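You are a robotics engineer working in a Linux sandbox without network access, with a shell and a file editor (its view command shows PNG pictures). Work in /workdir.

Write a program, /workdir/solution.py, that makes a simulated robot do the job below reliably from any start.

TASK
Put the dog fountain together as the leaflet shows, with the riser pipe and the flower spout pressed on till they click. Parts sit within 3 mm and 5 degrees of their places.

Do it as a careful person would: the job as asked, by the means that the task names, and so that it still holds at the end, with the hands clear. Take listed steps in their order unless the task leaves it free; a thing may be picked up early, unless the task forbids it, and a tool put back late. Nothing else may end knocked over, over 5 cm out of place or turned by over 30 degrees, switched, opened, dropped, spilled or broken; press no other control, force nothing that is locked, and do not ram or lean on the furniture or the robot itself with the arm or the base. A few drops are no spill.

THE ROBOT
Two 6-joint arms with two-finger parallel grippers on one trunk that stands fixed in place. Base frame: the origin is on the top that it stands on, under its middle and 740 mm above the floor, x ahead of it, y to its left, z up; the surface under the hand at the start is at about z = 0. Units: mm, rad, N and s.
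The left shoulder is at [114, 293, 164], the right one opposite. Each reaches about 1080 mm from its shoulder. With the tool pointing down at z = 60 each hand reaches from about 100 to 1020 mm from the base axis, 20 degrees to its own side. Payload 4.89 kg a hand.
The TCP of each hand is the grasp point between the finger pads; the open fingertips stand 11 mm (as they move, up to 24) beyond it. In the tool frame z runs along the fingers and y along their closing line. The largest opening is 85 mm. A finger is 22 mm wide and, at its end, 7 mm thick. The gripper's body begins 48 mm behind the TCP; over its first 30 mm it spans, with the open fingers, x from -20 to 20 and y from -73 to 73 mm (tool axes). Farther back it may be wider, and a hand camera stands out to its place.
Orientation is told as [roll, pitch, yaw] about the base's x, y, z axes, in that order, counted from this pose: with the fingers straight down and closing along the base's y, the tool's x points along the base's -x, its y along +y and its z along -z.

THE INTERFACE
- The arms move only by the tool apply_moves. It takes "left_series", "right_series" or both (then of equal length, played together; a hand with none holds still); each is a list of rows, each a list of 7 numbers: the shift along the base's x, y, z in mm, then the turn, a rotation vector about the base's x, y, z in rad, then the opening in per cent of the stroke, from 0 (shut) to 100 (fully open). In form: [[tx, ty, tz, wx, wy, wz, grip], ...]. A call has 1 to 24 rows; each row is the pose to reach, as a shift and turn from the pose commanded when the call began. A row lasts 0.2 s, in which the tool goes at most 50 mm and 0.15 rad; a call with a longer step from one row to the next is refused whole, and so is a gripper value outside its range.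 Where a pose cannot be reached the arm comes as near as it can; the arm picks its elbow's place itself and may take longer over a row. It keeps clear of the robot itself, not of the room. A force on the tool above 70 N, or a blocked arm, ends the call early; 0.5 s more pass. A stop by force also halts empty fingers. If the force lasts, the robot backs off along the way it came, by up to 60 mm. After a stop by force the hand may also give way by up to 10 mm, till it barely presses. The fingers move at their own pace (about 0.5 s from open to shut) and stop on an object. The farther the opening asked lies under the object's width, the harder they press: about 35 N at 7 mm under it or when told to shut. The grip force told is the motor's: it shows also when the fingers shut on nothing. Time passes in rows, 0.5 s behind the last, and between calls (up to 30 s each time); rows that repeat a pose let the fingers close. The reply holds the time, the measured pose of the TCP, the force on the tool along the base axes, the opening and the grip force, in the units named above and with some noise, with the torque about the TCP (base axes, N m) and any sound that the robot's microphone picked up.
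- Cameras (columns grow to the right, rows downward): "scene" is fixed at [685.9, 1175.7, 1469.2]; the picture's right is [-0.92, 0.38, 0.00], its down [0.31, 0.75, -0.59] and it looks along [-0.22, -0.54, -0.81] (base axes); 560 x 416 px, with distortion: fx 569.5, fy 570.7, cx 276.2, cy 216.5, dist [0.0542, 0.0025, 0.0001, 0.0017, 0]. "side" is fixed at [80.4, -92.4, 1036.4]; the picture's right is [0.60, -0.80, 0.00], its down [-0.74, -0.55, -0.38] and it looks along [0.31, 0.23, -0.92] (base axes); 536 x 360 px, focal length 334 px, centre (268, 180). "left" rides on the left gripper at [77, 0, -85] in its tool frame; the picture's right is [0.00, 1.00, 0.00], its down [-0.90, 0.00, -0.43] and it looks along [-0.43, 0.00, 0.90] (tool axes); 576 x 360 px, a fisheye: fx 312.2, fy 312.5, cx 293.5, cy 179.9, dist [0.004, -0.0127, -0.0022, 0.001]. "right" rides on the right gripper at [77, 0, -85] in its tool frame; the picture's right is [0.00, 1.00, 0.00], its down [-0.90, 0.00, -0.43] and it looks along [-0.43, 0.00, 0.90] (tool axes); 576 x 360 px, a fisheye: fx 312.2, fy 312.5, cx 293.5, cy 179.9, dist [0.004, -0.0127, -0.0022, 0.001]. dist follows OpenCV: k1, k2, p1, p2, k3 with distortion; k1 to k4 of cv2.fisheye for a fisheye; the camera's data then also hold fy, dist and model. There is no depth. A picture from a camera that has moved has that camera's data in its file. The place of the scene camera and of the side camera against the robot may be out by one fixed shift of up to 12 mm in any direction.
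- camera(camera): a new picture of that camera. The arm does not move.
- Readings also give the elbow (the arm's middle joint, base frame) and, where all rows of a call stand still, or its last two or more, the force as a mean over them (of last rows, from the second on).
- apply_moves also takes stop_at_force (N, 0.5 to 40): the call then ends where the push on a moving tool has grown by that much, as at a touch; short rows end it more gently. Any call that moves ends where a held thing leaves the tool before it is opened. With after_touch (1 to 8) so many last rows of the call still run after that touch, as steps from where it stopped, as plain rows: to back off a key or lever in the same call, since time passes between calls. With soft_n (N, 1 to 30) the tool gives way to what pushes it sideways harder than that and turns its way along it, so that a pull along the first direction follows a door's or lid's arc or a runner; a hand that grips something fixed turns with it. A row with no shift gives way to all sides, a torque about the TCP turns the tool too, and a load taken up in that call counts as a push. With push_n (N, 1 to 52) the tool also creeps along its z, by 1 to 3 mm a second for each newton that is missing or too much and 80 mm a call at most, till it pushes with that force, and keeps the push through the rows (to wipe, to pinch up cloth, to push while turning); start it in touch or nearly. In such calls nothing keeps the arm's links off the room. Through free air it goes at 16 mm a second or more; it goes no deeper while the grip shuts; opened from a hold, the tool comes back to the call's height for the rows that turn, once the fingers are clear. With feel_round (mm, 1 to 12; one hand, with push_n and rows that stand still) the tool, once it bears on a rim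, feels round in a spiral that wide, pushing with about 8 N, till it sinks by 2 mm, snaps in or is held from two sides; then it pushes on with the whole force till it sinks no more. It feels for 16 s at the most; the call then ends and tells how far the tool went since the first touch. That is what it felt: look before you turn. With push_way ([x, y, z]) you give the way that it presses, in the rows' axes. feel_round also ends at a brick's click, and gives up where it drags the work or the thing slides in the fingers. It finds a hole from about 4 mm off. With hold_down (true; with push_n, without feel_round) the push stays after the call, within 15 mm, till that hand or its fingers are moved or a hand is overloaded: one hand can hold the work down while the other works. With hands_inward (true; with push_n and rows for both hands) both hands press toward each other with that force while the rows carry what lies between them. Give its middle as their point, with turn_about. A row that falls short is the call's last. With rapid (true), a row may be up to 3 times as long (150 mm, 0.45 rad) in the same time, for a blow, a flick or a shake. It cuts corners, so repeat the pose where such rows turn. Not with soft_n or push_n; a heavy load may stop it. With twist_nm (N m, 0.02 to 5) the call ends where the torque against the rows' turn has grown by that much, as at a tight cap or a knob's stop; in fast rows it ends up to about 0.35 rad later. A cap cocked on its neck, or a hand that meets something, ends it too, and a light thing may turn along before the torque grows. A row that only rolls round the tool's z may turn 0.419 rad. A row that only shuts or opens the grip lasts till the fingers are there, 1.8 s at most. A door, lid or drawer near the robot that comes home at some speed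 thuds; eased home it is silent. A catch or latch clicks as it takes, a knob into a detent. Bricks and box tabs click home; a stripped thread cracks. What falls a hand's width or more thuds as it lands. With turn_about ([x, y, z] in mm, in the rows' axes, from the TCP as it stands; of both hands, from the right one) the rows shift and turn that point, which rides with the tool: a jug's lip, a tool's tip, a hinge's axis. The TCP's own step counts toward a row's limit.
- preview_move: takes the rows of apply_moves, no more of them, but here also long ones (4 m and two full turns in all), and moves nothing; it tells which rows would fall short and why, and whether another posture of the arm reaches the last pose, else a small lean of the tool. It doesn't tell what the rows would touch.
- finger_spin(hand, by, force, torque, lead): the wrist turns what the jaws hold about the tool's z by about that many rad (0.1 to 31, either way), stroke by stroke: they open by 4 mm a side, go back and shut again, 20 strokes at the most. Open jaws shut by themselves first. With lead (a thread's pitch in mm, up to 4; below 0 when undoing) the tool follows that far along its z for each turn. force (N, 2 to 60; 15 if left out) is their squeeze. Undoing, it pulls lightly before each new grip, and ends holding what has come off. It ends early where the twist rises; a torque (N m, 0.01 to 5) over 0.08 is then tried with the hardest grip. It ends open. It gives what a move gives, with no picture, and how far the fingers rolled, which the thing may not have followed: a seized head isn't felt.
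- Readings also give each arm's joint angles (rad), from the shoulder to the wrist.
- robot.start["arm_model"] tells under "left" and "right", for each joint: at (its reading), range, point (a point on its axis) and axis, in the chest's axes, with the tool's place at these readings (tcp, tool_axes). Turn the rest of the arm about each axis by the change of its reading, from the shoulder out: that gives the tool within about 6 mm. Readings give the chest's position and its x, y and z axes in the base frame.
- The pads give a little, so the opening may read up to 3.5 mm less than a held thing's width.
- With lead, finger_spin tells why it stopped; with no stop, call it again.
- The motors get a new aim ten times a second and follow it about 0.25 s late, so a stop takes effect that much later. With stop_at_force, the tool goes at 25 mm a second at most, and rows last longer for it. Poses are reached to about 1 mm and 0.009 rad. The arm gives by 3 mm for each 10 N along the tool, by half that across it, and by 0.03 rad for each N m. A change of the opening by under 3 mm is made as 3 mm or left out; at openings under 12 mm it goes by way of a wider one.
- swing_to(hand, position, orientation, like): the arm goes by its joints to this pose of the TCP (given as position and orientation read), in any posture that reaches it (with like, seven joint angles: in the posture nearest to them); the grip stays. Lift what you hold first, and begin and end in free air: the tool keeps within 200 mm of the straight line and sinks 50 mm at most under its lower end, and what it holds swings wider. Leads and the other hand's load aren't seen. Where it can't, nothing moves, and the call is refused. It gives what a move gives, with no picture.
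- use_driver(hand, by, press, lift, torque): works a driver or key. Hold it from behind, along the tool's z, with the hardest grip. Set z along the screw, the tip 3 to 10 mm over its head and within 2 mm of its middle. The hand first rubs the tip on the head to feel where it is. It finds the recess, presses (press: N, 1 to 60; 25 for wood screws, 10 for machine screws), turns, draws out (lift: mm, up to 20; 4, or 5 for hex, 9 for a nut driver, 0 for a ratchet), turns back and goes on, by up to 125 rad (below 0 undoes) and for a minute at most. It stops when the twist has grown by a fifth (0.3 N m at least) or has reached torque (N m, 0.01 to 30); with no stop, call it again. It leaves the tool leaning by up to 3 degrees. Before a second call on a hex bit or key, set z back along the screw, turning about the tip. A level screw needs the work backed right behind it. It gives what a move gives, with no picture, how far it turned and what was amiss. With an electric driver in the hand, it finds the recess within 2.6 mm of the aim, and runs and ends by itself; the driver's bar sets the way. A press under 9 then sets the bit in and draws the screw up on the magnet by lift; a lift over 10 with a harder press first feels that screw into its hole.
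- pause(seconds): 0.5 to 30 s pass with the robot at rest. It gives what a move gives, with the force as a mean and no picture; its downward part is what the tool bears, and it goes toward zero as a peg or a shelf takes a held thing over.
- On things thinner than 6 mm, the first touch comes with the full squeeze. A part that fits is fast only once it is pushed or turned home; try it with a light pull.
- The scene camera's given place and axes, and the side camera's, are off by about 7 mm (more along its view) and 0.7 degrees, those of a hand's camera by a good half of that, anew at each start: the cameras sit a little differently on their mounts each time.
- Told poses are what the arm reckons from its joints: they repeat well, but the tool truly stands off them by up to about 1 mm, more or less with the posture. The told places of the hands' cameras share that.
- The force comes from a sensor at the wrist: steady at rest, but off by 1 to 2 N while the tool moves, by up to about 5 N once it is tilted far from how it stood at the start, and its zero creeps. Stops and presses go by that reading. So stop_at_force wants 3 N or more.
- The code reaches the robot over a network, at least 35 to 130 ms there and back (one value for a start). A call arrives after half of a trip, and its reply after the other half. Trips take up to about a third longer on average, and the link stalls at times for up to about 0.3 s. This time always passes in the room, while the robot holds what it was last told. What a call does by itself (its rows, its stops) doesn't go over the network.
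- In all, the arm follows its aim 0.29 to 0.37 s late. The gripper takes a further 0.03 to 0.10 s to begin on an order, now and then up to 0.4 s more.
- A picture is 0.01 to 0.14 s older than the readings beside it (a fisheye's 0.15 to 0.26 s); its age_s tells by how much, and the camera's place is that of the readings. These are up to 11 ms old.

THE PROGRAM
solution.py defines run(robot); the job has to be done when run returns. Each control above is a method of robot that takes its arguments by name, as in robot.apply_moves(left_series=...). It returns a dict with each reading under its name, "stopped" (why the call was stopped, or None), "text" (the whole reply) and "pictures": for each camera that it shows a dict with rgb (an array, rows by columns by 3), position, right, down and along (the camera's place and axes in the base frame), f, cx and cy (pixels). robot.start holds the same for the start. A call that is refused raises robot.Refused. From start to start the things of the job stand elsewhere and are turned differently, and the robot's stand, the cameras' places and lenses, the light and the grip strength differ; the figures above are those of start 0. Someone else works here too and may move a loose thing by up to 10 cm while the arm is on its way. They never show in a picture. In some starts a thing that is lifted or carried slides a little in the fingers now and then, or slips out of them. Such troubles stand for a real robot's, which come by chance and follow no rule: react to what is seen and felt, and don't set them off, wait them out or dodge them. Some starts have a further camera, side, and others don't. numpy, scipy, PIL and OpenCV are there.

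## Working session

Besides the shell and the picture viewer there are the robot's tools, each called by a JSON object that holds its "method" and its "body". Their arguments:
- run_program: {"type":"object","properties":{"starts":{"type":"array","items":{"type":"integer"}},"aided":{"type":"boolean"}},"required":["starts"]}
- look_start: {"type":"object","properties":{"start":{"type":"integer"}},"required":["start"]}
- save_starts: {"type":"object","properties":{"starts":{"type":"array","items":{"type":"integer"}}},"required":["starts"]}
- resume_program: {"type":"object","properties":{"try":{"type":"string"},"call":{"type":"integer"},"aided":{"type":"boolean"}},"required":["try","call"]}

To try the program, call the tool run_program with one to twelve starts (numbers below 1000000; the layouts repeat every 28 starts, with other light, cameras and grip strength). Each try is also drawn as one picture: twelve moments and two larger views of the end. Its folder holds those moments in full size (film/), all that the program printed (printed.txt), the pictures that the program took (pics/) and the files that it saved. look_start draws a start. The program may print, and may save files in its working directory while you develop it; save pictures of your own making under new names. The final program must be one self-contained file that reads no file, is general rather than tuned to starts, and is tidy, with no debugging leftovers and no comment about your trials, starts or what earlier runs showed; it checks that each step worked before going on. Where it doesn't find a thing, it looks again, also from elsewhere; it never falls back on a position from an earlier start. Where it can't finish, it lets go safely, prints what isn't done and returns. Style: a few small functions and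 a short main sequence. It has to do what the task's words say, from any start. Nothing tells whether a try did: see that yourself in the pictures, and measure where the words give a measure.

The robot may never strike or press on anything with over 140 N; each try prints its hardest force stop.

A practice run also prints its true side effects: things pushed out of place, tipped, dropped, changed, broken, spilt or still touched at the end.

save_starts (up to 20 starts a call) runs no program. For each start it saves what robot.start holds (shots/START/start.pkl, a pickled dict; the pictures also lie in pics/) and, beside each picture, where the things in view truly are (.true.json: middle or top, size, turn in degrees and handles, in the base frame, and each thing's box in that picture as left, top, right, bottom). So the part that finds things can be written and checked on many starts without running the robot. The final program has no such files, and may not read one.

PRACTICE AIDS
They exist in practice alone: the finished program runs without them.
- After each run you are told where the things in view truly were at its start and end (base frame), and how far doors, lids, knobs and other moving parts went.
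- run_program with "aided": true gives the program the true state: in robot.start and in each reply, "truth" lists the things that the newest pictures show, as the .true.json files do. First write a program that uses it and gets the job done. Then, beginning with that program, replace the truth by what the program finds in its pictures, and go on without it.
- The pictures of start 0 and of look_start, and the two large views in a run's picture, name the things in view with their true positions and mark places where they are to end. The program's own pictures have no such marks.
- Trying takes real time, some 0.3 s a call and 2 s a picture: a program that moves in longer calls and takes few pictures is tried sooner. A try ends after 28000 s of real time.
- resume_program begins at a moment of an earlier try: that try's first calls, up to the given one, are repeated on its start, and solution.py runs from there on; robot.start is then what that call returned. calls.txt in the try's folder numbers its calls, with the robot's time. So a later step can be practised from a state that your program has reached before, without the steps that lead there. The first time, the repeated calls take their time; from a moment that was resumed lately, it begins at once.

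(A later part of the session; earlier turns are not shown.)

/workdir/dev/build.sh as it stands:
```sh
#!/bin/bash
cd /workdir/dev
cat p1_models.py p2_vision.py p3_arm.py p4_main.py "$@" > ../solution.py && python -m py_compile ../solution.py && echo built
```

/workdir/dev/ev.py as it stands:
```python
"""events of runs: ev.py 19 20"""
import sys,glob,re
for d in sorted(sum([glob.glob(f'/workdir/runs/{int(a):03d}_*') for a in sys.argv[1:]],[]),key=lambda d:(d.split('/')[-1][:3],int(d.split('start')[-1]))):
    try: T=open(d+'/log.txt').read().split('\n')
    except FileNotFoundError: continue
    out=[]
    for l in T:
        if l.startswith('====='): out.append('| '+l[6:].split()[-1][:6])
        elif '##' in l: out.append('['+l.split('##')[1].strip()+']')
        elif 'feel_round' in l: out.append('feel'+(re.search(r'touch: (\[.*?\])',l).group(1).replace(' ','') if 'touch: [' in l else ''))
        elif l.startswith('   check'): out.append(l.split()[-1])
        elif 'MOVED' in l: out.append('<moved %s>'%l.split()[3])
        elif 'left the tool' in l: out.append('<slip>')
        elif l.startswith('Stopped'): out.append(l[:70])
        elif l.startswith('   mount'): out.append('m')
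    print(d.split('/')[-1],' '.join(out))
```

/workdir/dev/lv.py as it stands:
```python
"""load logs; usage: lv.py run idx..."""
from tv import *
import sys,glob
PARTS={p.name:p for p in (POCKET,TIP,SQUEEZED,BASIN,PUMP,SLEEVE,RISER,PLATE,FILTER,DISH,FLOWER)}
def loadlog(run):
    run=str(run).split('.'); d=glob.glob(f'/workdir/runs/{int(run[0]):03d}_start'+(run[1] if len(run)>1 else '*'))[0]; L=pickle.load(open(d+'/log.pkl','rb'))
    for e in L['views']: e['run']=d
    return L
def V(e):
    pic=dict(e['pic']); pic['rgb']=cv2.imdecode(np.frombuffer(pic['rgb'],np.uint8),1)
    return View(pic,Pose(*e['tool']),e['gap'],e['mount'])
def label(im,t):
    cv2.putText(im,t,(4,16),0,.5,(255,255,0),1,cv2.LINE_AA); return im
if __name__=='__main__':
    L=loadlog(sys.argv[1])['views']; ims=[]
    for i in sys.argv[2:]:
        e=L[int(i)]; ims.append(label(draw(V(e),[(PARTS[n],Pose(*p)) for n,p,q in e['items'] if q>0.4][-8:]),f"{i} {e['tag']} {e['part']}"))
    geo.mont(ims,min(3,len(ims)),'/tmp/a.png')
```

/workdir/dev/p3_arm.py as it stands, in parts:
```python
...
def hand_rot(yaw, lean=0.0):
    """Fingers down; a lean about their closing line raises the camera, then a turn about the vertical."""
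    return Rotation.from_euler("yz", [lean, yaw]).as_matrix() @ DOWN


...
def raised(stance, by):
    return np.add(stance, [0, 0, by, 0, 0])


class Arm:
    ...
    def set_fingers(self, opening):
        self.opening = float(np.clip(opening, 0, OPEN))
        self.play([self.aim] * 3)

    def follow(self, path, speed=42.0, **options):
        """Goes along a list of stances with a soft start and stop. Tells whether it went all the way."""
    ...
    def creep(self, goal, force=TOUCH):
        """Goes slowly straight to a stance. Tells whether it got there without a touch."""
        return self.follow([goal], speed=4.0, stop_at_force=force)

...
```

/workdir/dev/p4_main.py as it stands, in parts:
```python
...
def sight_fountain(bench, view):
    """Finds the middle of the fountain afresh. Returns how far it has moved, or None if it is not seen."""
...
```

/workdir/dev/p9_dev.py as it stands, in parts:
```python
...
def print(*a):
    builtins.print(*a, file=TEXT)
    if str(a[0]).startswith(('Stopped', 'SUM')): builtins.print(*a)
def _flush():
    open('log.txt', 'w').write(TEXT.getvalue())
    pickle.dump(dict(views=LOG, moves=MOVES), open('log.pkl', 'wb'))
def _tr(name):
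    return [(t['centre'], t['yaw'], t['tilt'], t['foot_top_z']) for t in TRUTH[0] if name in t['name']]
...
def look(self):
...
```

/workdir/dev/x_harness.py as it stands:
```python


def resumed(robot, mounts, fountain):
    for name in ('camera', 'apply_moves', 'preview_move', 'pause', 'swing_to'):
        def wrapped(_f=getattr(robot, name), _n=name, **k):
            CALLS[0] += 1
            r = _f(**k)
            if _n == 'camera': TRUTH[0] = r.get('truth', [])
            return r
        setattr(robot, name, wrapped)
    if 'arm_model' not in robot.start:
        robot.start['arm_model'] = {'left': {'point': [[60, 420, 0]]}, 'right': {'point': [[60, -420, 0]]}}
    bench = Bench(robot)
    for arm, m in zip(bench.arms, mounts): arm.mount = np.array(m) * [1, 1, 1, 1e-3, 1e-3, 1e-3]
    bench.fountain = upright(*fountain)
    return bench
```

{"method": "run_program", "body": {"starts": [2,3,5,7,9,10], "aided": true}}

```text
start 2: the program ran to its end; ended at 401 s after 242 calls; force stops 0; side effects: none; picture: runs/019_start2/film.png
truly, at the start (base frame, mm): fountain basin middle [276.0, 143.0, 39.0], turned -84.0 degrees; cordless pump middle [195.0, 557.0, 21.0], turned -75.0 degrees; foam sleeve middle [442.0, 517.0, 11.0], turned -78.0 degrees; filter plate middle [273.0, 382.0, 11.0], turned -94.0 degrees; carbon filter middle [449.0, 258.0, 9.0], turned -7.0 degrees; carbon filter middle [491.0, 148.0, 9.0], turned 2.0 degrees; drinking dish middle [259.0, -87.0, 11.0], turned -86.0 degrees; riser pipe middle [236.0, -270.0, 33.0], turned -147.0 degrees; flower spout middle [443.0, -220.0, 17.0], turned 161.0 degrees; leaflet middle [639.0, 145.0, 133.0], turned -89.0 degrees
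truly, at the end (base frame, mm): fountain basin middle [276.0, 143.0, 39.0], turned -84.0 degrees; cordless pump middle [276.0, 142.0, 30.0], turned -135.0 degrees; foam sleeve middle [276.0, 142.0, 26.0], turned -75.0 degrees; filter plate middle [275.0, 142.0, 56.0], turned -90.0 degrees; carbon filter middle [382.0, 236.0, 9.0], turned -8.0 degrees; carbon filter middle [491.0, 148.0, 9.0], turned 2.0 degrees; drinking dish middle [259.0, -87.0, 11.0], turned -86.0 degrees; riser pipe middle [276.0, 142.0, 72.0], turned 178.0 degrees; flower spout middle [443.0, -220.0, 17.0], turned 161.0 degrees; clay flowerpot middle [675.0, -410.0, 44.0], turned 180.0 degrees
Stopped, since the carbon filter could not be put in. Not done: carbon filter, carbon filter, drinking dish, flower spout

start 3: the program ran to its end; ended at 428 s after 258 calls; force stops 0; side effects: none; picture: runs/019_start3/film.png
truly, at the start (base frame, mm): fountain basin middle [254.0, 129.0, 39.0], turned -89.0 degrees; cordless pump middle [228.0, 553.0, 21.0], turned -86.0 degrees; foam sleeve middle [449.0, 507.0, 11.0], turned -83.0 degrees; filter plate middle [269.0, 386.0, 11.0], turned -74.0 degrees; carbon filter middle [432.0, 279.0, 9.0], turned -4.0 degrees; carbon filter middle [413.0, 87.0, 9.0], turned -21.0 degrees; drinking dish middle [274.0, -94.0, 11.0], turned -95.0 degrees; riser pipe middle [207.0, -247.0, 33.0], turned 146.0 degrees; flower spout middle [384.0, -262.0, 17.0], turned 178.0 degrees; leaflet middle [628.0, 244.0, 133.0], turned -99.0 degrees; clay flowerpot middle [665.0, 730.0, 44.0], turned -180.0 degrees
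truly, at the end (base frame, mm): fountain basin middle [254.0, 129.0, 39.0], turned -89.0 degrees; cordless pump middle [255.0, 129.0, 30.0], turned -116.0 degrees; foam sleeve middle [255.0, 129.0, 26.0], turned -78.0 degrees; filter plate middle [255.0, 130.0, 56.0], turned -92.0 degrees; carbon filter middle [253.0, 79.0, 57.0], turned 89.0 degrees; carbon filter middle [255.0, 183.0, 57.0], turned -92.0 degrees; drinking dish middle [254.0, 129.0, 81.0], turned -95.0 degrees; riser pipe middle [255.0, 129.0, 72.0], turned 95.0 degrees; flower spout middle [255.0, 129.0, 112.0], turned -150.0 degrees; leaflet middle [628.0, 244.0, 133.0], turned -99.0 degrees; clay flowerpot middle [675.0, -410.0, 44.0], turned -180.0 degrees

start 5: the program ran to its end; ended at 348 s after 218 calls; force stops 0; side effects: none; picture: runs/019_start5/film.png
truly, at the start (base frame, mm): fountain basin middle [296.0, 143.0, 39.0], turned -85.0 degrees; cordless pump middle [202.0, 559.0, 21.0], turned -81.0 degrees; foam sleeve middle [461.0, 447.0, 11.0], turned -106.0 degrees; filter plate middle [256.0, 380.0, 11.0], turned -70.0 degrees; carbon filter middle [431.0, 323.0, 9.0], turned -39.0 degrees; carbon filter middle [495.0, 24.0, 9.0], turned -6.0 degrees; drinking dish middle [288.0, -93.0, 11.0], turned -85.0 degrees; riser pipe middle [122.0, -110.0, 33.0], turned -169.0 degrees; flower spout middle [481.0, -240.0, 17.0], turned -172.0 degrees; leaflet middle [645.0, 131.0, 133.0], turned -87.0 degrees; clay flowerpot middle [665.0, 730.0, 44.0], turned 180.0 degrees
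truly, at the end (base frame, mm): fountain basin middle [296.0, 143.0, 39.0], turned -85.0 degrees; foam sleeve middle [296.0, 143.0, 26.0], turned -105.0 degrees; filter plate middle [295.0, 143.0, 56.0], turned -90.0 degrees; carbon filter middle [295.0, 195.0, 57.0], turned -89.0 degrees; carbon filter middle [295.0, 91.0, 57.0], turned 91.0 degrees; drinking dish middle [295.0, 143.0, 81.0], turned -85.0 degrees; riser pipe middle [296.0, 142.0, 72.0], turned -148.0 degrees; flower spout middle [296.0, 142.0, 112.0], turned -150.0 degrees; clay flowerpot middle [675.0, -410.0, 44.0], turned 180.0 degrees

start 7: the program ran to its end; ended at 216 s after 130 calls; force stops 0; side effects: df tray is still touched; picture: runs/019_start7/film.png
truly, at the start (base frame, mm): fountain basin middle [259.0, 144.0, 39.0], turned -98.0 degrees; cordless pump middle [222.0, 579.0, 21.0], turned -91.0 degrees; foam sleeve middle [406.0, 571.0, 11.0], turned -77.0 degrees; filter plate middle [293.0, 379.0, 11.0], turned -76.0 degrees; carbon filter middle [454.0, 217.0, 9.0], turned 21.0 degrees; carbon filter middle [451.0, 85.0, 9.0], turned 5.0 degrees; drinking dish middle [274.0, -86.0, 11.0], turned -92.0 degrees; riser pipe middle [201.0, -220.0, 33.0], turned -171.0 degrees; flower spout middle [393.0, -243.0, 17.0], turned -142.0 degrees; clay flowerpot middle [665.0, 730.0, 44.0], turned 180.0 degrees; leaflet middle [630.0, 179.0, 133.0], turned -86.0 degrees
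truly, at the end (base frame, mm): fountain basin middle [186.0, 144.0, 39.0], turned -98.0 degrees; cordless pump middle [186.0, 144.0, 30.0], turned -142.0 degrees; foam sleeve middle [186.0, 144.0, 26.0], turned -77.0 degrees; filter plate middle [370.0, 460.0, 297.0], turned -40.0 degrees; carbon filter middle [454.0, 217.0, 9.0], turned 21.0 degrees; carbon filter middle [451.0, 85.0, 9.0], turned 5.0 degrees; drinking dish middle [274.0, -86.0, 11.0], turned -92.0 degrees; riser pipe middle [186.0, 144.0, 72.0], turned 137.0 degrees; flower spout middle [393.0, -243.0, 17.0], turned -142.0 degrees; clay flowerpot middle [675.0, -410.0, 44.0], turned 180.0 degrees; leaflet middle [630.0, 179.0, 133.0], turned -86.0 degrees
Stopped, since the way of the filter plate is blocked. Not done: filter plate, carbon filter, carbon filter, drinking dish, flower spout

start 9: the program ran to its end; ended at 499 s after 301 calls; force stops 0; side effects: none; picture: runs/019_start9/film.png
truly, at the start (base frame, mm): fountain basin middle [282.0, 140.0, 39.0], turned -91.0 degrees; cordless pump middle [250.0, 558.0, 21.0], turned -77.0 degrees; foam sleeve middle [407.0, 551.0, 11.0], turned -112.0 degrees; filter plate middle [242.0, 398.0, 11.0], turned -87.0 degrees; carbon filter middle [408.0, 296.0, 9.0], turned -27.0 degrees; carbon filter middle [424.0, -42.0, 9.0], turned 29.0 degrees; drinking dish middle [266.0, -86.0, 11.0], turned -90.0 degrees; riser pipe middle [231.0, -269.0, 33.0], turned 148.0 degrees; flower spout middle [310.0, -287.0, 17.0], turned 160.0 degrees; leaflet middle [619.0, 184.0, 133.0], turned -83.0 degrees; clay flowerpot middle [665.0, 730.0, 44.0], turned 180.0 degrees
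truly, at the end (base frame, mm): fountain basin middle [282.0, 140.0, 39.0], turned -91.0 degrees; cordless pump middle [282.0, 140.0, 30.0], turned -111.0 degrees; foam sleeve middle [282.0, 140.0, 26.0], turned -105.0 degrees; filter plate middle [281.0, 139.0, 56.0], turned -92.0 degrees; carbon filter middle [279.0, 88.0, 57.0], turned 88.0 degrees; carbon filter middle [283.0, 192.0, 57.0], turned -92.0 degrees; drinking dish middle [281.0, 140.0, 81.0], turned -89.0 degrees; riser pipe middle [282.0, 140.0, 72.0], turned 114.0 degrees; flower spout middle [282.0, 140.0, 112.0], turned 150.0 degrees; clay flowerpot middle [675.0, -410.0, 44.0], turned 180.0 degrees; leaflet middle [619.0, 184.0, 133.0], turned -83.0 degrees

start 10: the program ran to its end; ended at 341 s after 216 calls; force stops 0; side effects: none; picture: runs/019_start10/film.png
truly, at the start (base frame, mm): fountain basin middle [308.0, 129.0, 39.0], turned -90.0 degrees; cordless pump middle [190.0, 546.0, 21.0], turned -96.0 degrees; foam sleeve middle [385.0, 552.0, 11.0], turned -90.0 degrees; filter plate middle [260.0, 385.0, 11.0], turned -81.0 degrees; carbon filter middle [446.0, 346.0, 9.0], turned -10.0 degrees; carbon filter middle [466.0, 87.0, 9.0], turned 12.0 degrees; drinking dish middle [206.0, -97.0, 11.0], turned -91.0 degrees; riser pipe middle [318.0, -272.0, 33.0], turned -156.0 degrees; flower spout middle [434.0, -269.0, 17.0], turned -171.0 degrees; leaflet middle [643.0, 53.0, 133.0], turned -89.0 degrees
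truly, at the end (base frame, mm): fountain basin middle [308.0, 129.0, 39.0], turned -90.0 degrees; cordless pump middle [308.0, 130.0, 30.0], turned -147.0 degrees; foam sleeve middle [308.0, 130.0, 26.0], turned -91.0 degrees; filter plate middle [308.0, 130.0, 56.0], turned -90.0 degrees; carbon filter middle [307.0, 79.0, 57.0], turned 90.0 degrees; carbon filter middle [308.0, 182.0, 57.0], turned -90.0 degrees; drinking dish middle [308.0, 130.0, 81.0], turned -91.0 degrees; riser pipe middle [308.0, 130.0, 72.0], turned -157.0 degrees; flower spout middle [308.0, 130.0, 112.0], turned 150.0 degrees; clay flowerpot middle [675.0, -410.0, 44.0], turned 180.0 degrees
```

```bash
cd /workdir/dev && python ev.py 19; awk '/===== filter plate/{p=1} p' ../runs/019_start7/log.txt | cut -c1-330; awk '/===== carbon/{p=1} p' ../runs/019_start2/log.txt | cut -c1-230 | head -50
```

```text
019_start2 m m | pump 0.71 | sleeve 0.21 0.34 [is_seated failed] [take_out] [put_back] 1.0 | pipe 0.92 | plate 0.82 | filter [pick_up failed] [pick_up failed] [pick_up failed] [pick_up failed] [pick_up failed] [pick_up failed] [pick_up failed] [pick_up failed] Stopped, since the carbon filter could not be put in. Not done: carbon
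019_start3 m m | pump <slip> [bring_over raised Dropped()] [pick_up failed] 0.74 | sleeve 1.0 | pipe 0.93 | plate 0.9 | filter feel[0.1,3.1,-5.7] 0.75 | filter [pick_up failed] [pick_up failed] feel[-2.4,1.0,-5.4] 0.85 | dish 0.87 | spout 1.0
019_start5 m m | pump 0.72 | sleeve 1.0 | pipe 1.0 | plate 0.83 | filter feel[-1.7,-0.3,-5.4] 0.75 | filter feel[-0.1,1.2,-5.3] 0.79 | dish 0.84 | spout 1.0
019_start7 <moved basin> m m m | pump 0.79 | sleeve 0.99 | pipe 1.0 | plate [bring_over raised Stuck('the way of the filter plate is blocked')] Stopped, since the way of the filter plate is blocked. Not done: filte
019_start9 m m | pump 0.72 | sleeve [pick_up failed] [pick_up failed] 0.28 0.26 [is_seated failed] [take_out] [put_back] 0.2 0.38 [is_seated failed] [take_out] [put_back] 1.0 | pipe 0.96 | plate feel[0.0,-0.7,-39.4] 0.6 | filter feel[-0.3,0.8,-5.7] 0.74 | filter feel[-3.3,-0.6,-5.2] 0.74 | dish 0.94 | spout 0.99
019_start10 m m | pump 0.72 | sleeve 1.0 | pipe 0.97 | plate 0.8 | filter feel[-1.1,1.9,-5.7] 0.74 | filter 0.79 | dish 0.9 | spout 0.99
===== filter plate
 [121] look 41 find_seat left t=198.2 at [186.1  141.5  140.1   -0.88   0.12] gap 85.1 [([293.0, 379.0, 11.0], -76.0, 0, [0.0, 22.0])]
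      search 41 basin [([185.0, 144.7], -0.0, 0.99)] 0.0s
      search 41 riser's tip [([184.8, 144.4], -0.0, 0.97), ([173.1, 123.5], -0.0, 0.42)] 0.0s
 [123] look 42 pick_up left t=201.4 at [294.   377.8   95.2   -0.62   0.13] gap 85.1 [([293.0, 379.0, 11.0], -76.0, 0, [0.0, 22.0])]
      search 42 filter plate [([292.8, 379.1], 1.822, 0.98), ([303.7, 381.5], 1.753, 0.43), ([282.2, 377.0], 1.752, 0.42)] 0.4s
 [126] look 43 pick_up left t=206.9 at [294.4  377.9   30.3   -0.62   0.12] gap 38.9 [([293.0, 379.0, 11.0], -76.0, 0, [0.0, 22.0])]
      fit filter plate [292.81 379.3    0.  ] yaw 1.816 tilt 0.000 q 0.96 in hand [-1.66  0.21 30.33] 0.124
 [129] move t=212.6 {} at [207.7  261.9  158.7   -0.     0.09] gap 31.5 F [ 0.4 -0.3 -0.1] ['the left upper arm leant on something, up to 33 N', 'stops so far: 1', 'stopped in row 10 (left hand): the arm was blocked (upper arm on something outside); the commanded pose is now the measured one']
   ## bring_over raised Stuck('the way of the filter plate is blocked')
Stopped, since the way of the filter plate is blocked. Not done: filter plate, carbon filter, carbon filter, drinking dish, flower spout
 [130] move t=215.5 {} at [369.8  460.5  319.2    0.01   0.45] gap 31.5 F [0.9 0.2 1. ] ['stops so far: 1']
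===== carbon filter
 [168] look 47 find_seat left t=267.6 at [276.3   91.5  135.8    1.57   0.01] gap 85.3 [([449.0, 258.0, 9.0], -7.0, 0, [0.0, 17.0]), ([491.0, 148.0, 9.0], 2.0, 0, [0.0, 17.0])]
      search 47 basin [([276.2, 142.7], -0.0, 0.86), ([276.1, 142.7], -0.0, 0.83)] 0.0s
      pocket [276.58 141.32  45.  ] 1.575 0.96
 [170] look 48 pick_up left t=272.3 at [450.2  261.6   88.5   -0.11   0.01] gap 85.3 [([449.0, 258.0, 9.0], -7.0, 0, [0.0, 17.0]), ([491.0, 148.0, 9.0], 2.0, 0, [0.0, 17.0])]
      search 48 carbon filter [([450.0, 257.7], 3.023, 1.0), ([448.0, 240.9], 3.023, 0.62), ([452.0, 274.6], 3.025, 0.54)] 0.4s
 [173] look 49 pick_up left t=277.5 at [449.9  257.6   23.    -0.12   0.01] gap 79.9 [([382.0, 236.0, 9.0], -8.0, 0, [0.0, 17.0]), ([491.0, 148.0, 9.0], 2.0, 0, [0.0, 17.0])]
      fit carbon filter [448.24 257.57   0.  ] yaw 3.067 tilt 0.000 q 0.09 in hand [ 1.48 -0.12 23.01] 0.007
   ## pick_up failed
 [179] look 50 find_seat left t=286.0 at [276.2   90.2  135.9    1.57   0.  ] gap 85.3 [([382.0, 236.0, 9.0], -8.0, 0, [0.0, 17.0]), ([491.0, 148.0, 9.0], 2.0, 0, [0.0, 17.0])]
      search 50 basin [([276.1, 142.9], -0.0, 0.8), ([276.0, 142.9], -0.0, 0.8)] 0.0s
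      pocket [276.44 141.39  45.  ] 1.574 0.96
 [181] look 51 pick_up left t=290.9 at [449.9  257.8   88.1   -0.12   0.  ] gap 85.3 [([382.0, 236.0, 9.0], -8.0, 0, [0.0, 17.0]), ([491.0, 148.0, 9.0], 2.0, 0, [0.0, 17.0])]
      search 51 carbon filter [([427.8, 237.8], 1.014, 0.14)] 0.2s
      search 51 carbon filter [([382.8, 235.6], 3.001, 1.0), ([506.0, 134.1], 1.607, 0.89), ([346.3, 242.1], 3.004, 0.71)] 4.8s
   ## pick_up failed
 [184] look 52 find_seat left t=300.2 at [276.1   91.1  136.1    1.57   0.  ] gap 85.3 [([382.0, 236.0, 9.0], -8.0, 0, [0.0, 17.0]), ([491.0, 148.0, 9.0], 2.0, 0, [0.0, 17.0])]
      search 52 basin [([276.0, 143.0], -0.0, 0.83), ([276.0, 143.0], -0.0, 0.83)] 0.0s
      pocket [276.43 141.53  45.  ] 1.576 0.96
 [186] look 53 pick_up left t=305.1 at [383.3  235.5   88.1   -0.14   0.01] gap 85.3 [([382.0, 236.0, 9.0], -8.0, 0, [0.0, 17.0]), ([491.0, 148.0, 9.0], 2.0, 0, [0.0, 17.0])]
      search 53 carbon filter [([382.9, 235.4], 3.0, 1.0), ([381.2, 223.8], 2.999, 0.7), ([368.3, 224.4], 1.422, 0.51)] 0.5s
 [188] move t=309.2 {'stop_at_force': 6.0} at [383.8  235.5   48.1   -0.14   0.01] gap 79.9 F [ 1.2  0.5 -0.2] ['stopped in row 8 (left hand): touch']
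   ## pick_up failed
 [194] look 54 find_seat left t=317.4 at [275.6   90.9  136.1    1.57   0.01] gap 85.3 [([382.0, 236.0, 9.0], -8.0, 0, [0.0, 17.0]), ([491.0, 148.0, 9.0], 2.0, 0, [0.0, 17.0])]
      search 54 basin [([276.3, 143.1], -0.0, 0.84), ([276.3, 143.1], -0.0, 0.84)] 0.0s
      pocket [276.95 141.75  45.  ] 1.569 1.0
 [196] look 55 pick_up left t=322.3 at [383.   235.2   88.    -0.14   0.01] gap 85.3 [([382.0, 236.0, 9.0], -8.0, 0, [0.0, 17.0]), ([491.0, 148.0, 9.0], 2.0, 0, [0.0, 17.0])]
      search 55 carbon filter [([383.1, 235.7], 2.999, 1.0), ([381.7, 225.8], 2.997, 0.71), ([368.5, 224.7], 1.419, 0.49)] 0.4s
 [198] move t=326.2 {'stop_at_force': 6.0} at [383.6  235.8   48.5   -0.14   0.01] gap 79.9 F [0.8 0.4 0.5] ['stopped in row 8 (left hand): touch']
   ## pick_up failed
 [204] look 56 find_seat left t=334.5 at [275.9   90.8  136.1    1.57   0.  ] gap 85.3 [([382.0, 236.0, 9.0], -8.0, 0, [0.0, 17.0]), ([491.0, 148.0, 9.0], 2.0, 0, [0.0, 17.0])]
      search 56 basin [([275.9, 142.9], -0.0, 0.82), ([275.9, 142.9], -0.0, 0.8)] 0.0s
      pocket [276.32 141.28  45.  ] 1.575 1.0
 [206] look 57 pick_up left t=339.3 at [383.2  236.2   88.3   -0.14   0.  ] gap 85.3 [([382.0, 236.0, 9.0], -8.0, 0, [0.0, 17.0]), ([491.0, 148.0, 9.0], 2.0, 0, [0.0, 17.0])]
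      search 57 carbon filter [([382.7, 235.6], 3.0, 1.0), ([381.1, 223.7], 3.004, 0.68), ([368.0, 224.6], 1.423, 0.5)] 0.4s
 [208] move t=343.2 {'stop_at_force': 6.0} at [383.9  235.6   47.8   -0.14   0.  ] gap 79.9 F [2.6 0.9 1.2] ['stopped in row 8 (left hand): touch']
   ## pick_up failed
 [214] look 58 find_seat left t=351.5 at [275.7   90.8  136.2    1.57   0.  ] gap 85.3 [([382.0, 236.0, 9.0], -8.0, 0, [0.0, 17.0]), ([491.0, 148.0, 9.0], 2.0, 0, [0.0, 17.0])]
      search 58 basin [([276.1, 142.9], -0.0, 0.8), ([276.1, 142.9], -0.0, 0.79)] 0.0s
      pocket [276.8  141.41  45.  ] 1.567 1.0
 [216] look 59 pick_up left t=356.5 at [382.9  235.5   88.2   -0.14   0.  ] gap 85.3 [([382.0, 236.0, 9.0], -8.0, 0, [0.0, 17.0]), ([491.0, 148.0, 9.0], 2.0, 0, [0.0, 17.0])]
      search 59 carbon filter [([382.7, 235.6], 3.001, 1.0), ([381.1, 224.2], 3.0, 0.69), ([394.0, 221.0], 1.442, 0.47)] 0.4s
 [218] move t=360.3 {'stop_at_force': 6.0} at [382.8  235.7   50.2   -0.14   0.  ] gap 79.9 F [1.1 0.2 0.5] ['stopped in row 8 (left hand): touch']
   ## pick_up failed
 [224] look 60 find_seat left t=368.6 at [276.    90.8  135.9    1.57   0.01] gap 85.3 [([382.0, 236.0, 9.0], -8.0, 0, [0.0, 17.0]), ([491.0, 148.0, 9.0], 2.0, 0, [0.0, 17.0])]
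      search 60 basin [([276.3, 142.9], -0.0, 0.86), ([276.3, 142.9], -0.0, 0.84)] 0.0s
      pocket [276.77 141.4   45.  ] 1.573 1.0
 [226] look 61 pick_up left t=373.4 at [382.6  235.7   88.5   -0.14   0.  ] gap 85.3 [([382.0, 236.0, 9.0], -8.0, 0, [0.0, 17.0]), ([491.0, 148.0, 9.0], 2.0, 0, [0.0, 17.0])]
      search 61 carbon filter [([382.8, 235.3], 3.002, 1.0), ([381.2, 224.2], 3.005, 0.69), ([371.6, 250.3], 1.424, 0.5)] 0.4s
 [228] move t=377.3 {'stop_at_force': 6.0} at [383.3  235.6   48.5   -0.14   0.  ] gap 79.9 F [-0.1  0.5  0.4] ['stopped in row 8 (left hand): touch']
```

```bash
cd /workdir/runs && for s in 2 9 5 3; do echo "== $s"; awk '/===== foam/{p=1} /===== riser/{p=0} p' 019_start$s/log.txt | grep -v "pick_up left" | cut -c1-200 | sed -E 's/ 0\.0s$//'; done | head -120; awk '/===== pump/{p=1} /===== foam/{p=0} p' 019_start3/log.txt | cut -c1-260 | head -20
```

```text
== 2
===== foam sleeve
 [62] look 22 find_seat left t=108.4 at [276.4 142.4 106.7  -0.    0. ] gap 85.3 [([442.0, 517.0, 11.0], -78.0, 0, [0.0, 22.0])]
      search 22 basin [([276.5, 141.8], -0.0, 0.99)]
      search 22 pump [([277.1, 141.8], -0.0, 0.7), ([267.8, 141.9], -0.0, 0.66)]
      search 23 foam sleeve [([443.9, 517.0], -0.0, 0.99)]
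      fit foam sleeve [443.7 516.9   0. ] yaw -0.000 tilt 0.000 q 1.00 in hand [ 0.06 -0.05 26.5 ] -0.002
 [71] look 25 bring_over left t=124.3 at [276.2 141.8 151.8  -0.    0. ] gap 38.2 [([276.0, 142.0, 140.0], -75.0, 1, [128.0, 151.0])]
      in hand [ 0.   -0.35  4.46] 0.96
      search 25 basin [([276.1, 141.5], -0.0, 0.98)]
 [73] look 26 bring_over left t=125.9 at [277.3 142.7  86.3  -0.    0. ] gap 38.2 [([277.0, 143.0, 74.0], -75.0, 1, [63.0, 85.0])]
      in hand [ 0.   -0.38  4.01] 0.93
 [75] move t=129.3 {'stop_at_force': 4} at [277.1 142.   62.1  -0.    0. ] gap 38.2 F [-0.1  0.2  0.9] ['stopped in row 7 (left hand): touch']
 [81] look 27 is_seated left t=139.1 at [276.9 142.2 113.   -0.    0. ] gap 85.3 [([279.0, 143.0, 41.0], -74.0, 17, [21.0, 60.0])]
      fit foam sleeve [278.35 140.98  15.09] yaw 1.571 tilt 0.000 q 0.21 in hand [-1.45 -1.22 97.91] 0.000
   check [ 1.29 -0.84  0.09] 0.21
 [83] look 28 is_seated left t=140.4 at [302.1 141.8 138.4  -0.    0. ] gap 85.3 [([279.0, 143.0, 41.0], -74.0, 17, [21.0, 60.0])]
      fit foam sleeve [279.97 141.42  16.99] yaw 1.571 tilt 0.000 q 0.34 in hand [ 22.13  -0.38 121.41] 0.000
   check [ 2.9  -0.41  1.99] 0.34
   ## is_seated failed
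   ## take_out
   ## put_back
 [94] look 29 find_seat left t=162.4 at [276.2 140.9 106.4  -0.    0. ] gap 85.3 [([441.0, 517.0, 11.0], -75.0, 0, [0.0, 22.0])]
      search 29 basin [([276.5, 141.7], -0.0, 1.0)]
      search 29 pump [([277.2, 141.7], -0.0, 0.71), ([267.8, 141.6], -0.0, 0.66)]
      search 30 foam sleeve [([442.3, 516.5], -0.0, 0.99)]
      fit foam sleeve [442.17 516.37   0.  ] yaw -0.000 tilt 0.000 q 1.00 in hand [ 0.26  0.17 26.3 ] -0.001
 [103] look 32 bring_over left t=178.1 at [275.9 142.  152.    0.    0. ] gap 38.2 [([275.0, 143.0, 140.0], -75.0, 0, [129.0, 151.0])]
      in hand [ 0.   -0.16  3.61] 0.91
      search 32 basin [([276.5, 141.7], -0.0, 1.0), ([276.5, 141.7], -0.0, 1.0)]
 [105] look 33 bring_over left t=179.7 at [277.3 141.9  86.2   0.    0. ] gap 38.2 [([276.0, 143.0, 75.0], -75.0, 0, [63.0, 86.0])]
      in hand [ 0.   -0.01  3.79] 0.93
 [107] move t=183.1 {'stop_at_force': 4} at [277.7 141.7  61.6   0.    0. ] gap 38.2 F [0.7 0.6 1.2] ['stopped in row 7 (left hand): touch']
 [113] look 34 is_seated left t=193.3 at [277.5 141.8 112.5   0.    0. ] gap 85.3 [([276.0, 142.0, 26.0], -75.0, 0, [15.0, 37.0])]
      fit foam sleeve [277.17 141.1   14.34] yaw 1.571 tilt 0.000 q 1.00 in hand [ 0.03 -0.3  98.16] 0.003
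   check [-0.03 -0.65 -0.66] 1.0
== 9
===== foam sleeve
 [59] look 22 find_seat left t=110.7 at [280.9 139.5 106.7   0.   -0. ] gap 85.1 [([407.0, 551.0, 11.0], -112.0, 0, [0.0, 22.0])]
      search 22 basin [([280.5, 139.2], -0.0, 1.0)]
      search 22 pump [([280.9, 139.4], -0.0, 0.79)]
      search 23 foam sleeve [([405.7, 549.9], -0.0, 0.99)]
 [63] move t=119.5 {'stop_at_force': 6.0} at [406.2 549.8  31.5   0.   -0. ] gap 70.4 F [0.2 0.3 0.1] ['stopped in row 13 (left hand): touch']
   ## pick_up failed
 [69] look 24 find_seat left t=127.9 at [279.8 139.4 106.3   0.    0. ] gap 85.1 [([412.0, 480.0, 11.0], -110.0, 0, [0.0, 22.0])]
      search 24 basin [([281.1, 139.0], -0.0, 1.0)]
      search 24 pump [([281.4, 139.1], -0.0, 0.77)]
      search 25 foam sleeve [([409.3, 526.3], -0.0, 0.05)]
      search 25 foam sleeve [([411.6, 478.4], -0.0, 1.0)] 0.3s
   ## pick_up failed
 [74] look 26 find_seat left t=136.4 at [280.4 138.8 106.9   0.    0. ] gap 85.1 [([412.0, 480.0, 11.0], -110.0, 0, [0.0, 22.0])]
      search 26 basin [([280.7, 139.0], -0.0, 1.0)]
      search 26 pump [([280.9, 139.1], -0.0, 0.74)]
      search 27 foam sleeve [([411.5, 478.3], -0.0, 0.99)]
      fit foam sleeve [411.49 478.31   0.  ] yaw -0.000 tilt 0.000 q 0.99 in hand [ 0.11 -0.04 26.4 ] -0.000
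 [83] look 29 bring_over left t=152.2 at [280.  139.3 151.7   0.    0. ] gap 37.5 [([280.0, 139.0, 135.0], -105.0, 0, [124.0, 146.0])]
      in hand [ 0.   -0.69 -1.05] 0.94
      search 29 basin [([281.0, 138.9], -0.0, 1.0)]
 [85] look 30 bring_over left t=153.9 at [280.8 140.6  91.3   0.    0. ] gap 37.5 [([281.0, 140.0, 80.0], -105.0, 0, [69.0, 91.0])]
      in hand [ 0.   -1.02  4.21] 0.97
 [87] move t=157.4 {'stop_at_force': 4} at [280.8 140.4  61.3   0.    0. ] gap 37.5 F [0.1 0.  1.2] ['stopped in row 7 (left hand): touch']
 [93] look 31 is_seated left t=167.7 at [280.8 140.3 112.7   0.   -0. ] gap 85.1 [([281.0, 140.0, 38.0], -105.0, 10, [21.0, 55.0])]
      fit foam sleeve [280.99 138.96  17.03] yaw 1.571 tilt 0.000 q 0.28 in hand [ 0.01 -1.34 95.67] -0.002
   check [ 0.04 -0.15  2.03] 0.28
 [95] look 32 is_seated left t=169.2 at [305.6 140.7 137.    0.    0. ] gap 85.1 [([281.0, 140.0, 38.0], -105.0, 10, [21.0, 55.0])]
      fit foam sleeve [280.82 139.82  15.76] yaw 1.571 tilt 0.000 q 0.26 in hand [ 24.79  -0.83 121.24] 0.000
   check [-0.13  0.71  0.76] 0.26
   ## is_seated failed
   ## take_out
   ## put_back
 [106] look 33 find_seat left t=191.0 at [280.3 139.3 106.5   0.    0. ] gap 85.1 [([413.0, 480.0, 11.0], -105.0, 0, [0.0, 22.0])]
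      search 33 basin [([280.7, 139.1], -0.0, 0.99)]
      search 33 pump [([281.0, 139.2], -0.0, 0.73)]
      search 34 foam sleeve [([411.9, 478.6], -0.0, 0.99)]
      fit foam sleeve [412.24 478.33   0.  ] yaw -0.000 tilt 0.000 q 0.99 in hand [ 0.16 -0.07 26.6 ] 0.000
 [115] look 36 bring_over left t=206.8 at [280.7 138.9 152.    0.    0. ] gap 38.4 [([281.0, 139.0, 147.0], -105.0, 0, [136.0, 159.0])]
      in hand [ 0.   -0.18  0.1 ] 0.15
      search 36 basin [([280.8, 138.8], -0.0, 1.0)]
 [117] look 37 bring_over left t=208.5 at [280.8 139.1  89.6   0.    0. ] gap 38.4 [([281.0, 139.0, 85.0], -105.0, 0, [74.0, 96.0])]
      in hand [ 0.   -0.38  5.07] 0.24
 [125] look 38 is_seated left t=223.1 at [281.3 138.7 115.   -0.   -0. ] gap 85.1 [([282.0, 136.0, 40.0], -105.0, 22, [17.0, 63.0])]
      fit foam sleeve [284.44 137.86  14.75] yaw 1.571 tilt 0.000 q 0.20 in hand [ -2.84  -0.64 100.26] -0.003
   check [ 3.46 -1.32 -0.25] 0.2
 [127] look 39 is_seated left t=224.5 at [306.4 139.1 140.3  -0.   -0. ] gap 85.1 [([282.0, 136.0, 40.0], -105.0, 22, [17.0, 63.0])]
      fit foam sleeve [283.18 137.66  14.14] yaw 1.571 tilt 0.000 q 0.38 in hand [ 23.59  -1.19 126.09] -0.003
   check [ 2.2  -1.52 -0.86] 0.38
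   ## is_seated failed
   ## take_out
   ## put_back
 [138] look 40 find_seat left t=246.5 at [281.  139.4 105.9  -0.   -0. ] gap 84.9 [([413.0, 479.0, 11.0], -105.0, 0, [0.0, 22.0])]
      search 40 basin [([280.9, 139.2], -0.0, 1.0)]
      search 40 pump [([280.9, 139.3], -0.0, 0.84)]
      search 41 foam sleeve [([411.6, 477.4], -0.0, 1.0)]
      fit foam sleeve [411.63 476.99   0.  ] yaw -0.000 tilt 0.000 q 0.99 in hand [ 0.65 -0.46 26.  ] -0.003
 [147] look 43 bring_over left t=261.7 at [281.5 139.5 151.4  -0.   -0. ] gap 38.4 [([282.0, 139.0, 136.0], -105.0, 0, [125.0, 147.0])]
      in hand [ 0.   -0.93  0.11] 0.94
      search 43 basin [([280.9, 139.0], -0.0, 1.0)]
 [149] look 44 bring_over left t=263.3 at [281.2 139.8  88.7  -0.   -0. ] gap 38.4 [([282.0, 140.0, 73.0], -105.0, 0, [62.0, 84.0])]
      in hand [-0.   -0.95 -0.11] 0.9
 [151] move t=267.0 {'stop_at_force': 4} at [281.4 140.1  65.3  -0.   -0. ] gap 38.4 F [0.6 0.2 1. ] ['stopped in row 8 (left hand): touch']
 [157] look 45 is_seated left t=277.4 at [281.2 140.1 116.3   0.   -0. ] gap 85.1 [([282.0, 140.0, 26.0], -105.0, 0, [15.0, 37.0])]
      fit foam sleeve [281.5  138.79  14.18] yaw 1.571 tilt 0.000 q 1.00 in hand [  0.    -1.31 102.12] -0.003
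   check [ 0.65 -0.49 -0.82] 1.0
== 5
===== foam sleeve
 [62] look 22 find_seat left t=110.6 at [295.2 142.5 106.8   0.   -0. ] gap 85.1 [([461.0, 447.0, 11.0], -106.0, 0, [0.0, 22.0])]
      search 22 basin [([294.8, 142.1], -0.0, 0.95)]
      search 22 pump [([294.7, 142.1], -0.0, 0.83)]
      search 23 foam sleeve [([460.6, 446.5], -0.0, 1.0)]
      fit foam sleeve [461.02 446.2    0.  ] yaw -0.000 tilt 0.000 q 0.99 in hand [-0.12 -0.25 26.2 ] 0.000
 [71] look 25 bring_over left t=126.0 at [294.7 142.2 152.   -0.   -0. ] gap 38.1 [([294.0, 142.0, 136.0], -105.0, 0, [125.0, 147.0])]
      in hand [-0.   -0.78 -0.57] 0.96
      search 25 basin [([295.3, 141.8], -0.0, 0.98)]
 [73] look 26 bring_over left t=127.7 at [295.3 143.1  90.4  -0.    0. ] gap 38.1 [([295.0, 143.0, 74.0], -105.0, 0, [63.0, 85.0])]
      in hand [ 0.   -0.74 -0.22] 0.99
 [75] move t=131.3 {'stop_at_force': 4} at [295.1 142.2  65.7  -0.    0. ] gap 38.1 F [0.3 0.2 0.5] ['stopped in row 8 (left hand): touch']
 [81] look 27 is_seated left t=141.3 at [295.  142.2 116.2   0.   -0. ] gap 85.1 [([296.0, 143.0, 26.0], -105.0, 0, [15.0, 37.0])]
      fit foam sleeve [295.48 142.08  14.54] yaw 1.571 tilt 0.000 q 1.00 in hand [ -0.48   0.09 101.66] -0.000
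   check [ 0.79 -0.03 -0.46] 1.0
== 3
===== pump
 [39] look 16 find_seat left t=84.0 at [256.5  128.3  107.8   -0.     0.12] gap 85.1 [([228.0, 553.0, 21.0], -86.0, 0, [0.0, 42.0])]
      search 16 basin [([254.4, 128.3], -0.0, 1.0)] 0.0s
      search 16 basin [([254.5, 128.2], -0.0, 0.96)] 0.0s
 [41] look 17 pick_up left t=88.7 at [229.7  553.9   98.3    0.6    0.12] gap 85.1 [([228.0, 553.0, 21.0], -86.0, 0, [0.0, 42.0])]
      search 17 pump [([228.8, 552.5], -0.0, 0.88)] 0.0s
 [44] look 18 pick_up left t=93.8 at [230.5  553.7   33.3    0.6    0.12] gap 54.4 [([228.0, 553.0, 21.0], -86.0, 0, [0.0, 42.0])]
      fit pump [229.07 552.29   0.  ] yaw -0.000 tilt 0.000 q 0.91 in hand [-1.95 -0.36 33.3 ] 0.118
 [47] move t=98.6 {} at [306.1  538.8  158.8    0.54   0.12] gap 0.0 F [ 0.6  0.4 -0.5] ['heard: thud', 'stopped in row 4 (left hand): the held thing left the tool; the commanded pose is now the measured one']
   ## bring_over raised Dropped()
 [51] look 19 install left t=103.4 at [305.8  538.6  223.5    0.54   0.12] gap 85.1 [([256.0, 574.0, 21.0], -84.0, 0, [0.0, 42.0])]
 [54] look 20 find_seat left t=107.2 at [254.  128.3 106.4  -0.    0. ] gap 85.1 [([256.0, 574.0, 21.0], -84.0, 0, [0.0, 42.0])]
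      search 20 basin [([254.5, 128.2], -0.0, 1.0)] 0.0s
      search 20 basin [([254.5, 128.1], -0.0, 0.91)] 0.0s
 [56] look 21 pick_up left t=111.3 at [303.9  537.7   97.7    0.54   0.  ] gap 85.1 [([256.0, 574.0, 21.0], -84.0, 0, [0.0, 42.0])]
      search 21 pump [([279.9, 544.2], -0.0, 0.18)] 0.0s
      search 21 pump [([256.6, 572.8], -0.0, 0.86), ([259.1, 558.5], -0.0, 0.41)] 0.3s
   ## pick_up failed
 [62] look 22 find_seat left t=116.1 at [256.3  128.1  108.    -0.     0.12] gap 85.1 [([256.0, 574.0, 21.0], -84.0, 0, [0.0, 42.0])]
      search 22 basin [([254.3, 128.2], -0.0, 1.0)] 0.0s
```

```bash
cd /workdir/dev && cat > mkx.py <<'E'
"""mkx.py run.start call : prints the state for a resume"""
from lv import *
L=loadlog(sys.argv[1])['views']; call=int(sys.argv[2])
m=[[x['mount'] for x in L if x['side']==s and x['mount'].any()][-1] for s in ('left','right')]
e=[x for x in L if x['call']<=call][-1]
b=[t for t in e['truth'] if 'basin' in t['name']] or [t for x in L if x['call']<=call for t in x['truth'] if 'basin' in t['name']][-1:]
print('MOUNTS =',[(x*[1,1,1,1e3,1e3,1e3]).round(2).tolist() for x in m],'; FOUNT =',b[0]['centre'][:2])
E
cat > xa.txt <<'E'

def run(robot):
    bench = resumed(robot, MOUNTS, FOUNT)
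    arm = bench.arms[0]; CUR[0] = 'foam sleeve'
    try:
        arm.follow([[*FOUNT, 107, 0, 0]])
        v = arm.look(); sight_fountain(bench, v); c = bench.fountain.pos[:2]
        for trial, (dx, dy) in enumerate(((2, 0), (-2, 0), (2.5, 1), (-1, 2.5), (3, -2), (0, 0))):
            for yaw in (1.57, 0, 0.8, -0.8):
                arm.opening = 78
                arm.follow([[*c, 100, yaw, 0], [*c, 80, yaw, 0]])
                ok = arm.creep([*c, 50, yaw, 0])
                arm.set_fingers(57); g = arm.gap
                sideways = np.r_[hand_rot(*arm.aim[3:])[:, 1], 0, 0]
                arm.follow([raised(arm.aim + shift * sideways, -depth) for shift, depth in ((1.5, 1), (-1.5, 2), (2.5, 3), (-2.5, 4), (0, 5))], speed=1.5)
                arm.set_fingers(70); arm.follow([[*c, 100, yaw, 0]]); arm.look(); t = _tr('sleeve')[0]
                print('SUM', trial, yaw, ok, g, t)
                if t[0][2] < 28: break
            # cock it again
            arm.follow([[*c, 80, 0, 0]]); arm.creep([*c, 42, 0, 0]); arm.set_fingers(50)
            arm.follow([[*c, 90, 0, 0]], speed=15); arm.set_fingers(36)
            arm.follow([[c[0] + dx, c[1] + dy, 90, 0, 0]]); arm.creep([c[0] + dx, c[1] + dy, 60, 0, 0], 4)
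            arm.set_fingers(70); arm.follow([[*c, 100, 0, 0]]); arm.look(); print('SUM  cocked', _tr('sleeve')[0])
    finally:
        _flush()
E
(python mkx.py 19.2 81; cat xa.txt) > x1.py; head -1 x1.py; ./build.sh p9_dev.py x_harness.py x1.py
```

```text
MOUNTS = [[-0.18, -0.54, -6.58, -4.66, 2.39, 3.51], [0.26, -0.94, -0.54, -6.32, 2.03, -6.24]] ; FOUNT = [276.0, 143.0]
built
```

{"method": "resume_program", "body": {"try": "019_start2", "call": 81, "aided": true}}

```text
start 2: the program ran to its end; ended at 331 s after 103 calls; force stops 0; side effects: none; picture: runs/020_start2/film.png
truly, at the start (base frame, mm): fountain basin middle [276.0, 143.0, 39.0], turned -84.0 degrees; cordless pump middle [195.0, 557.0, 21.0], turned -75.0 degrees; foam sleeve middle [442.0, 517.0, 11.0], turned -78.0 degrees; filter plate middle [273.0, 382.0, 11.0], turned -94.0 degrees; carbon filter middle [449.0, 258.0, 9.0], turned -7.0 degrees; carbon filter middle [491.0, 148.0, 9.0], turned 2.0 degrees; drinking dish middle [259.0, -87.0, 11.0], turned -86.0 degrees; riser pipe middle [236.0, -270.0, 33.0], turned -147.0 degrees; flower spout middle [443.0, -220.0, 17.0], turned 161.0 degrees; leaflet middle [639.0, 145.0, 133.0], turned -89.0 degrees
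truly, at the end (base frame, mm): fountain basin middle [276.0, 143.0, 39.0], turned -84.0 degrees; cordless pump middle [276.0, 143.0, 30.0], turned -136.0 degrees; foam sleeve middle [276.0, 140.0, 40.0], turned -76.0 degrees; filter plate middle [273.0, 382.0, 11.0], turned -94.0 degrees; carbon filter middle [449.0, 258.0, 9.0], turned -7.0 degrees; carbon filter middle [491.0, 148.0, 9.0], turned 2.0 degrees; drinking dish middle [259.0, -87.0, 11.0], turned -86.0 degrees; riser pipe middle [236.0, -270.0, 33.0], turned -147.0 degrees; flower spout middle [443.0, -220.0, 17.0], turned 161.0 degrees; leaflet middle [639.0, 145.0, 133.0], turned -89.0 degrees; clay flowerpot middle [675.0, -410.0, 44.0], turned 180.0 degrees
SUM 0 1.57 True 58.0 ([277.0, 142.0, 26.0], -75.0, 0, [15.0, 37.0])
SUM  cocked ([278.0, 142.0, 38.0], -75.0, 13, [20.0, 57.0])
SUM 1 1.57 True 57.2 ([277.0, 143.0, 26.0], -75.0, 0, [15.0, 37.0])
SUM  cocked ([275.0, 143.0, 26.0], -75.0, 0, [15.0, 37.0])
SUM 2 1.57 True 57.2 ([276.0, 142.0, 26.0], -75.0, 0, [15.0, 37.0])
SUM  cocked ([277.0, 142.0, 26.0], -73.0, 0, [15.0, 37.0])
SUM 3 1.57 True 57.2 ([277.0, 142.0, 26.0], -75.0, 0, [15.0, 37.0])
SUM  cocked ([276.0, 143.0, 26.0], -75.0, 0, [15.0, 37.0])
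SUM 4 1.57 True 57.2 ([277.0, 143.0, 26.0], -75.0, 0, [15.0, 37.0])
SUM  cocked ([279.0, 141.0, 40.0], -75.0, 16, [19.0, 62.0])
SUM 5 1.57 True 57.2 ([277.0, 142.0, 26.0], -73.0, 0, [15.0, 37.0])
SUM  cocked ([276.0, 140.0, 40.0], -76.0, 16, [20.0, 61.0])
```

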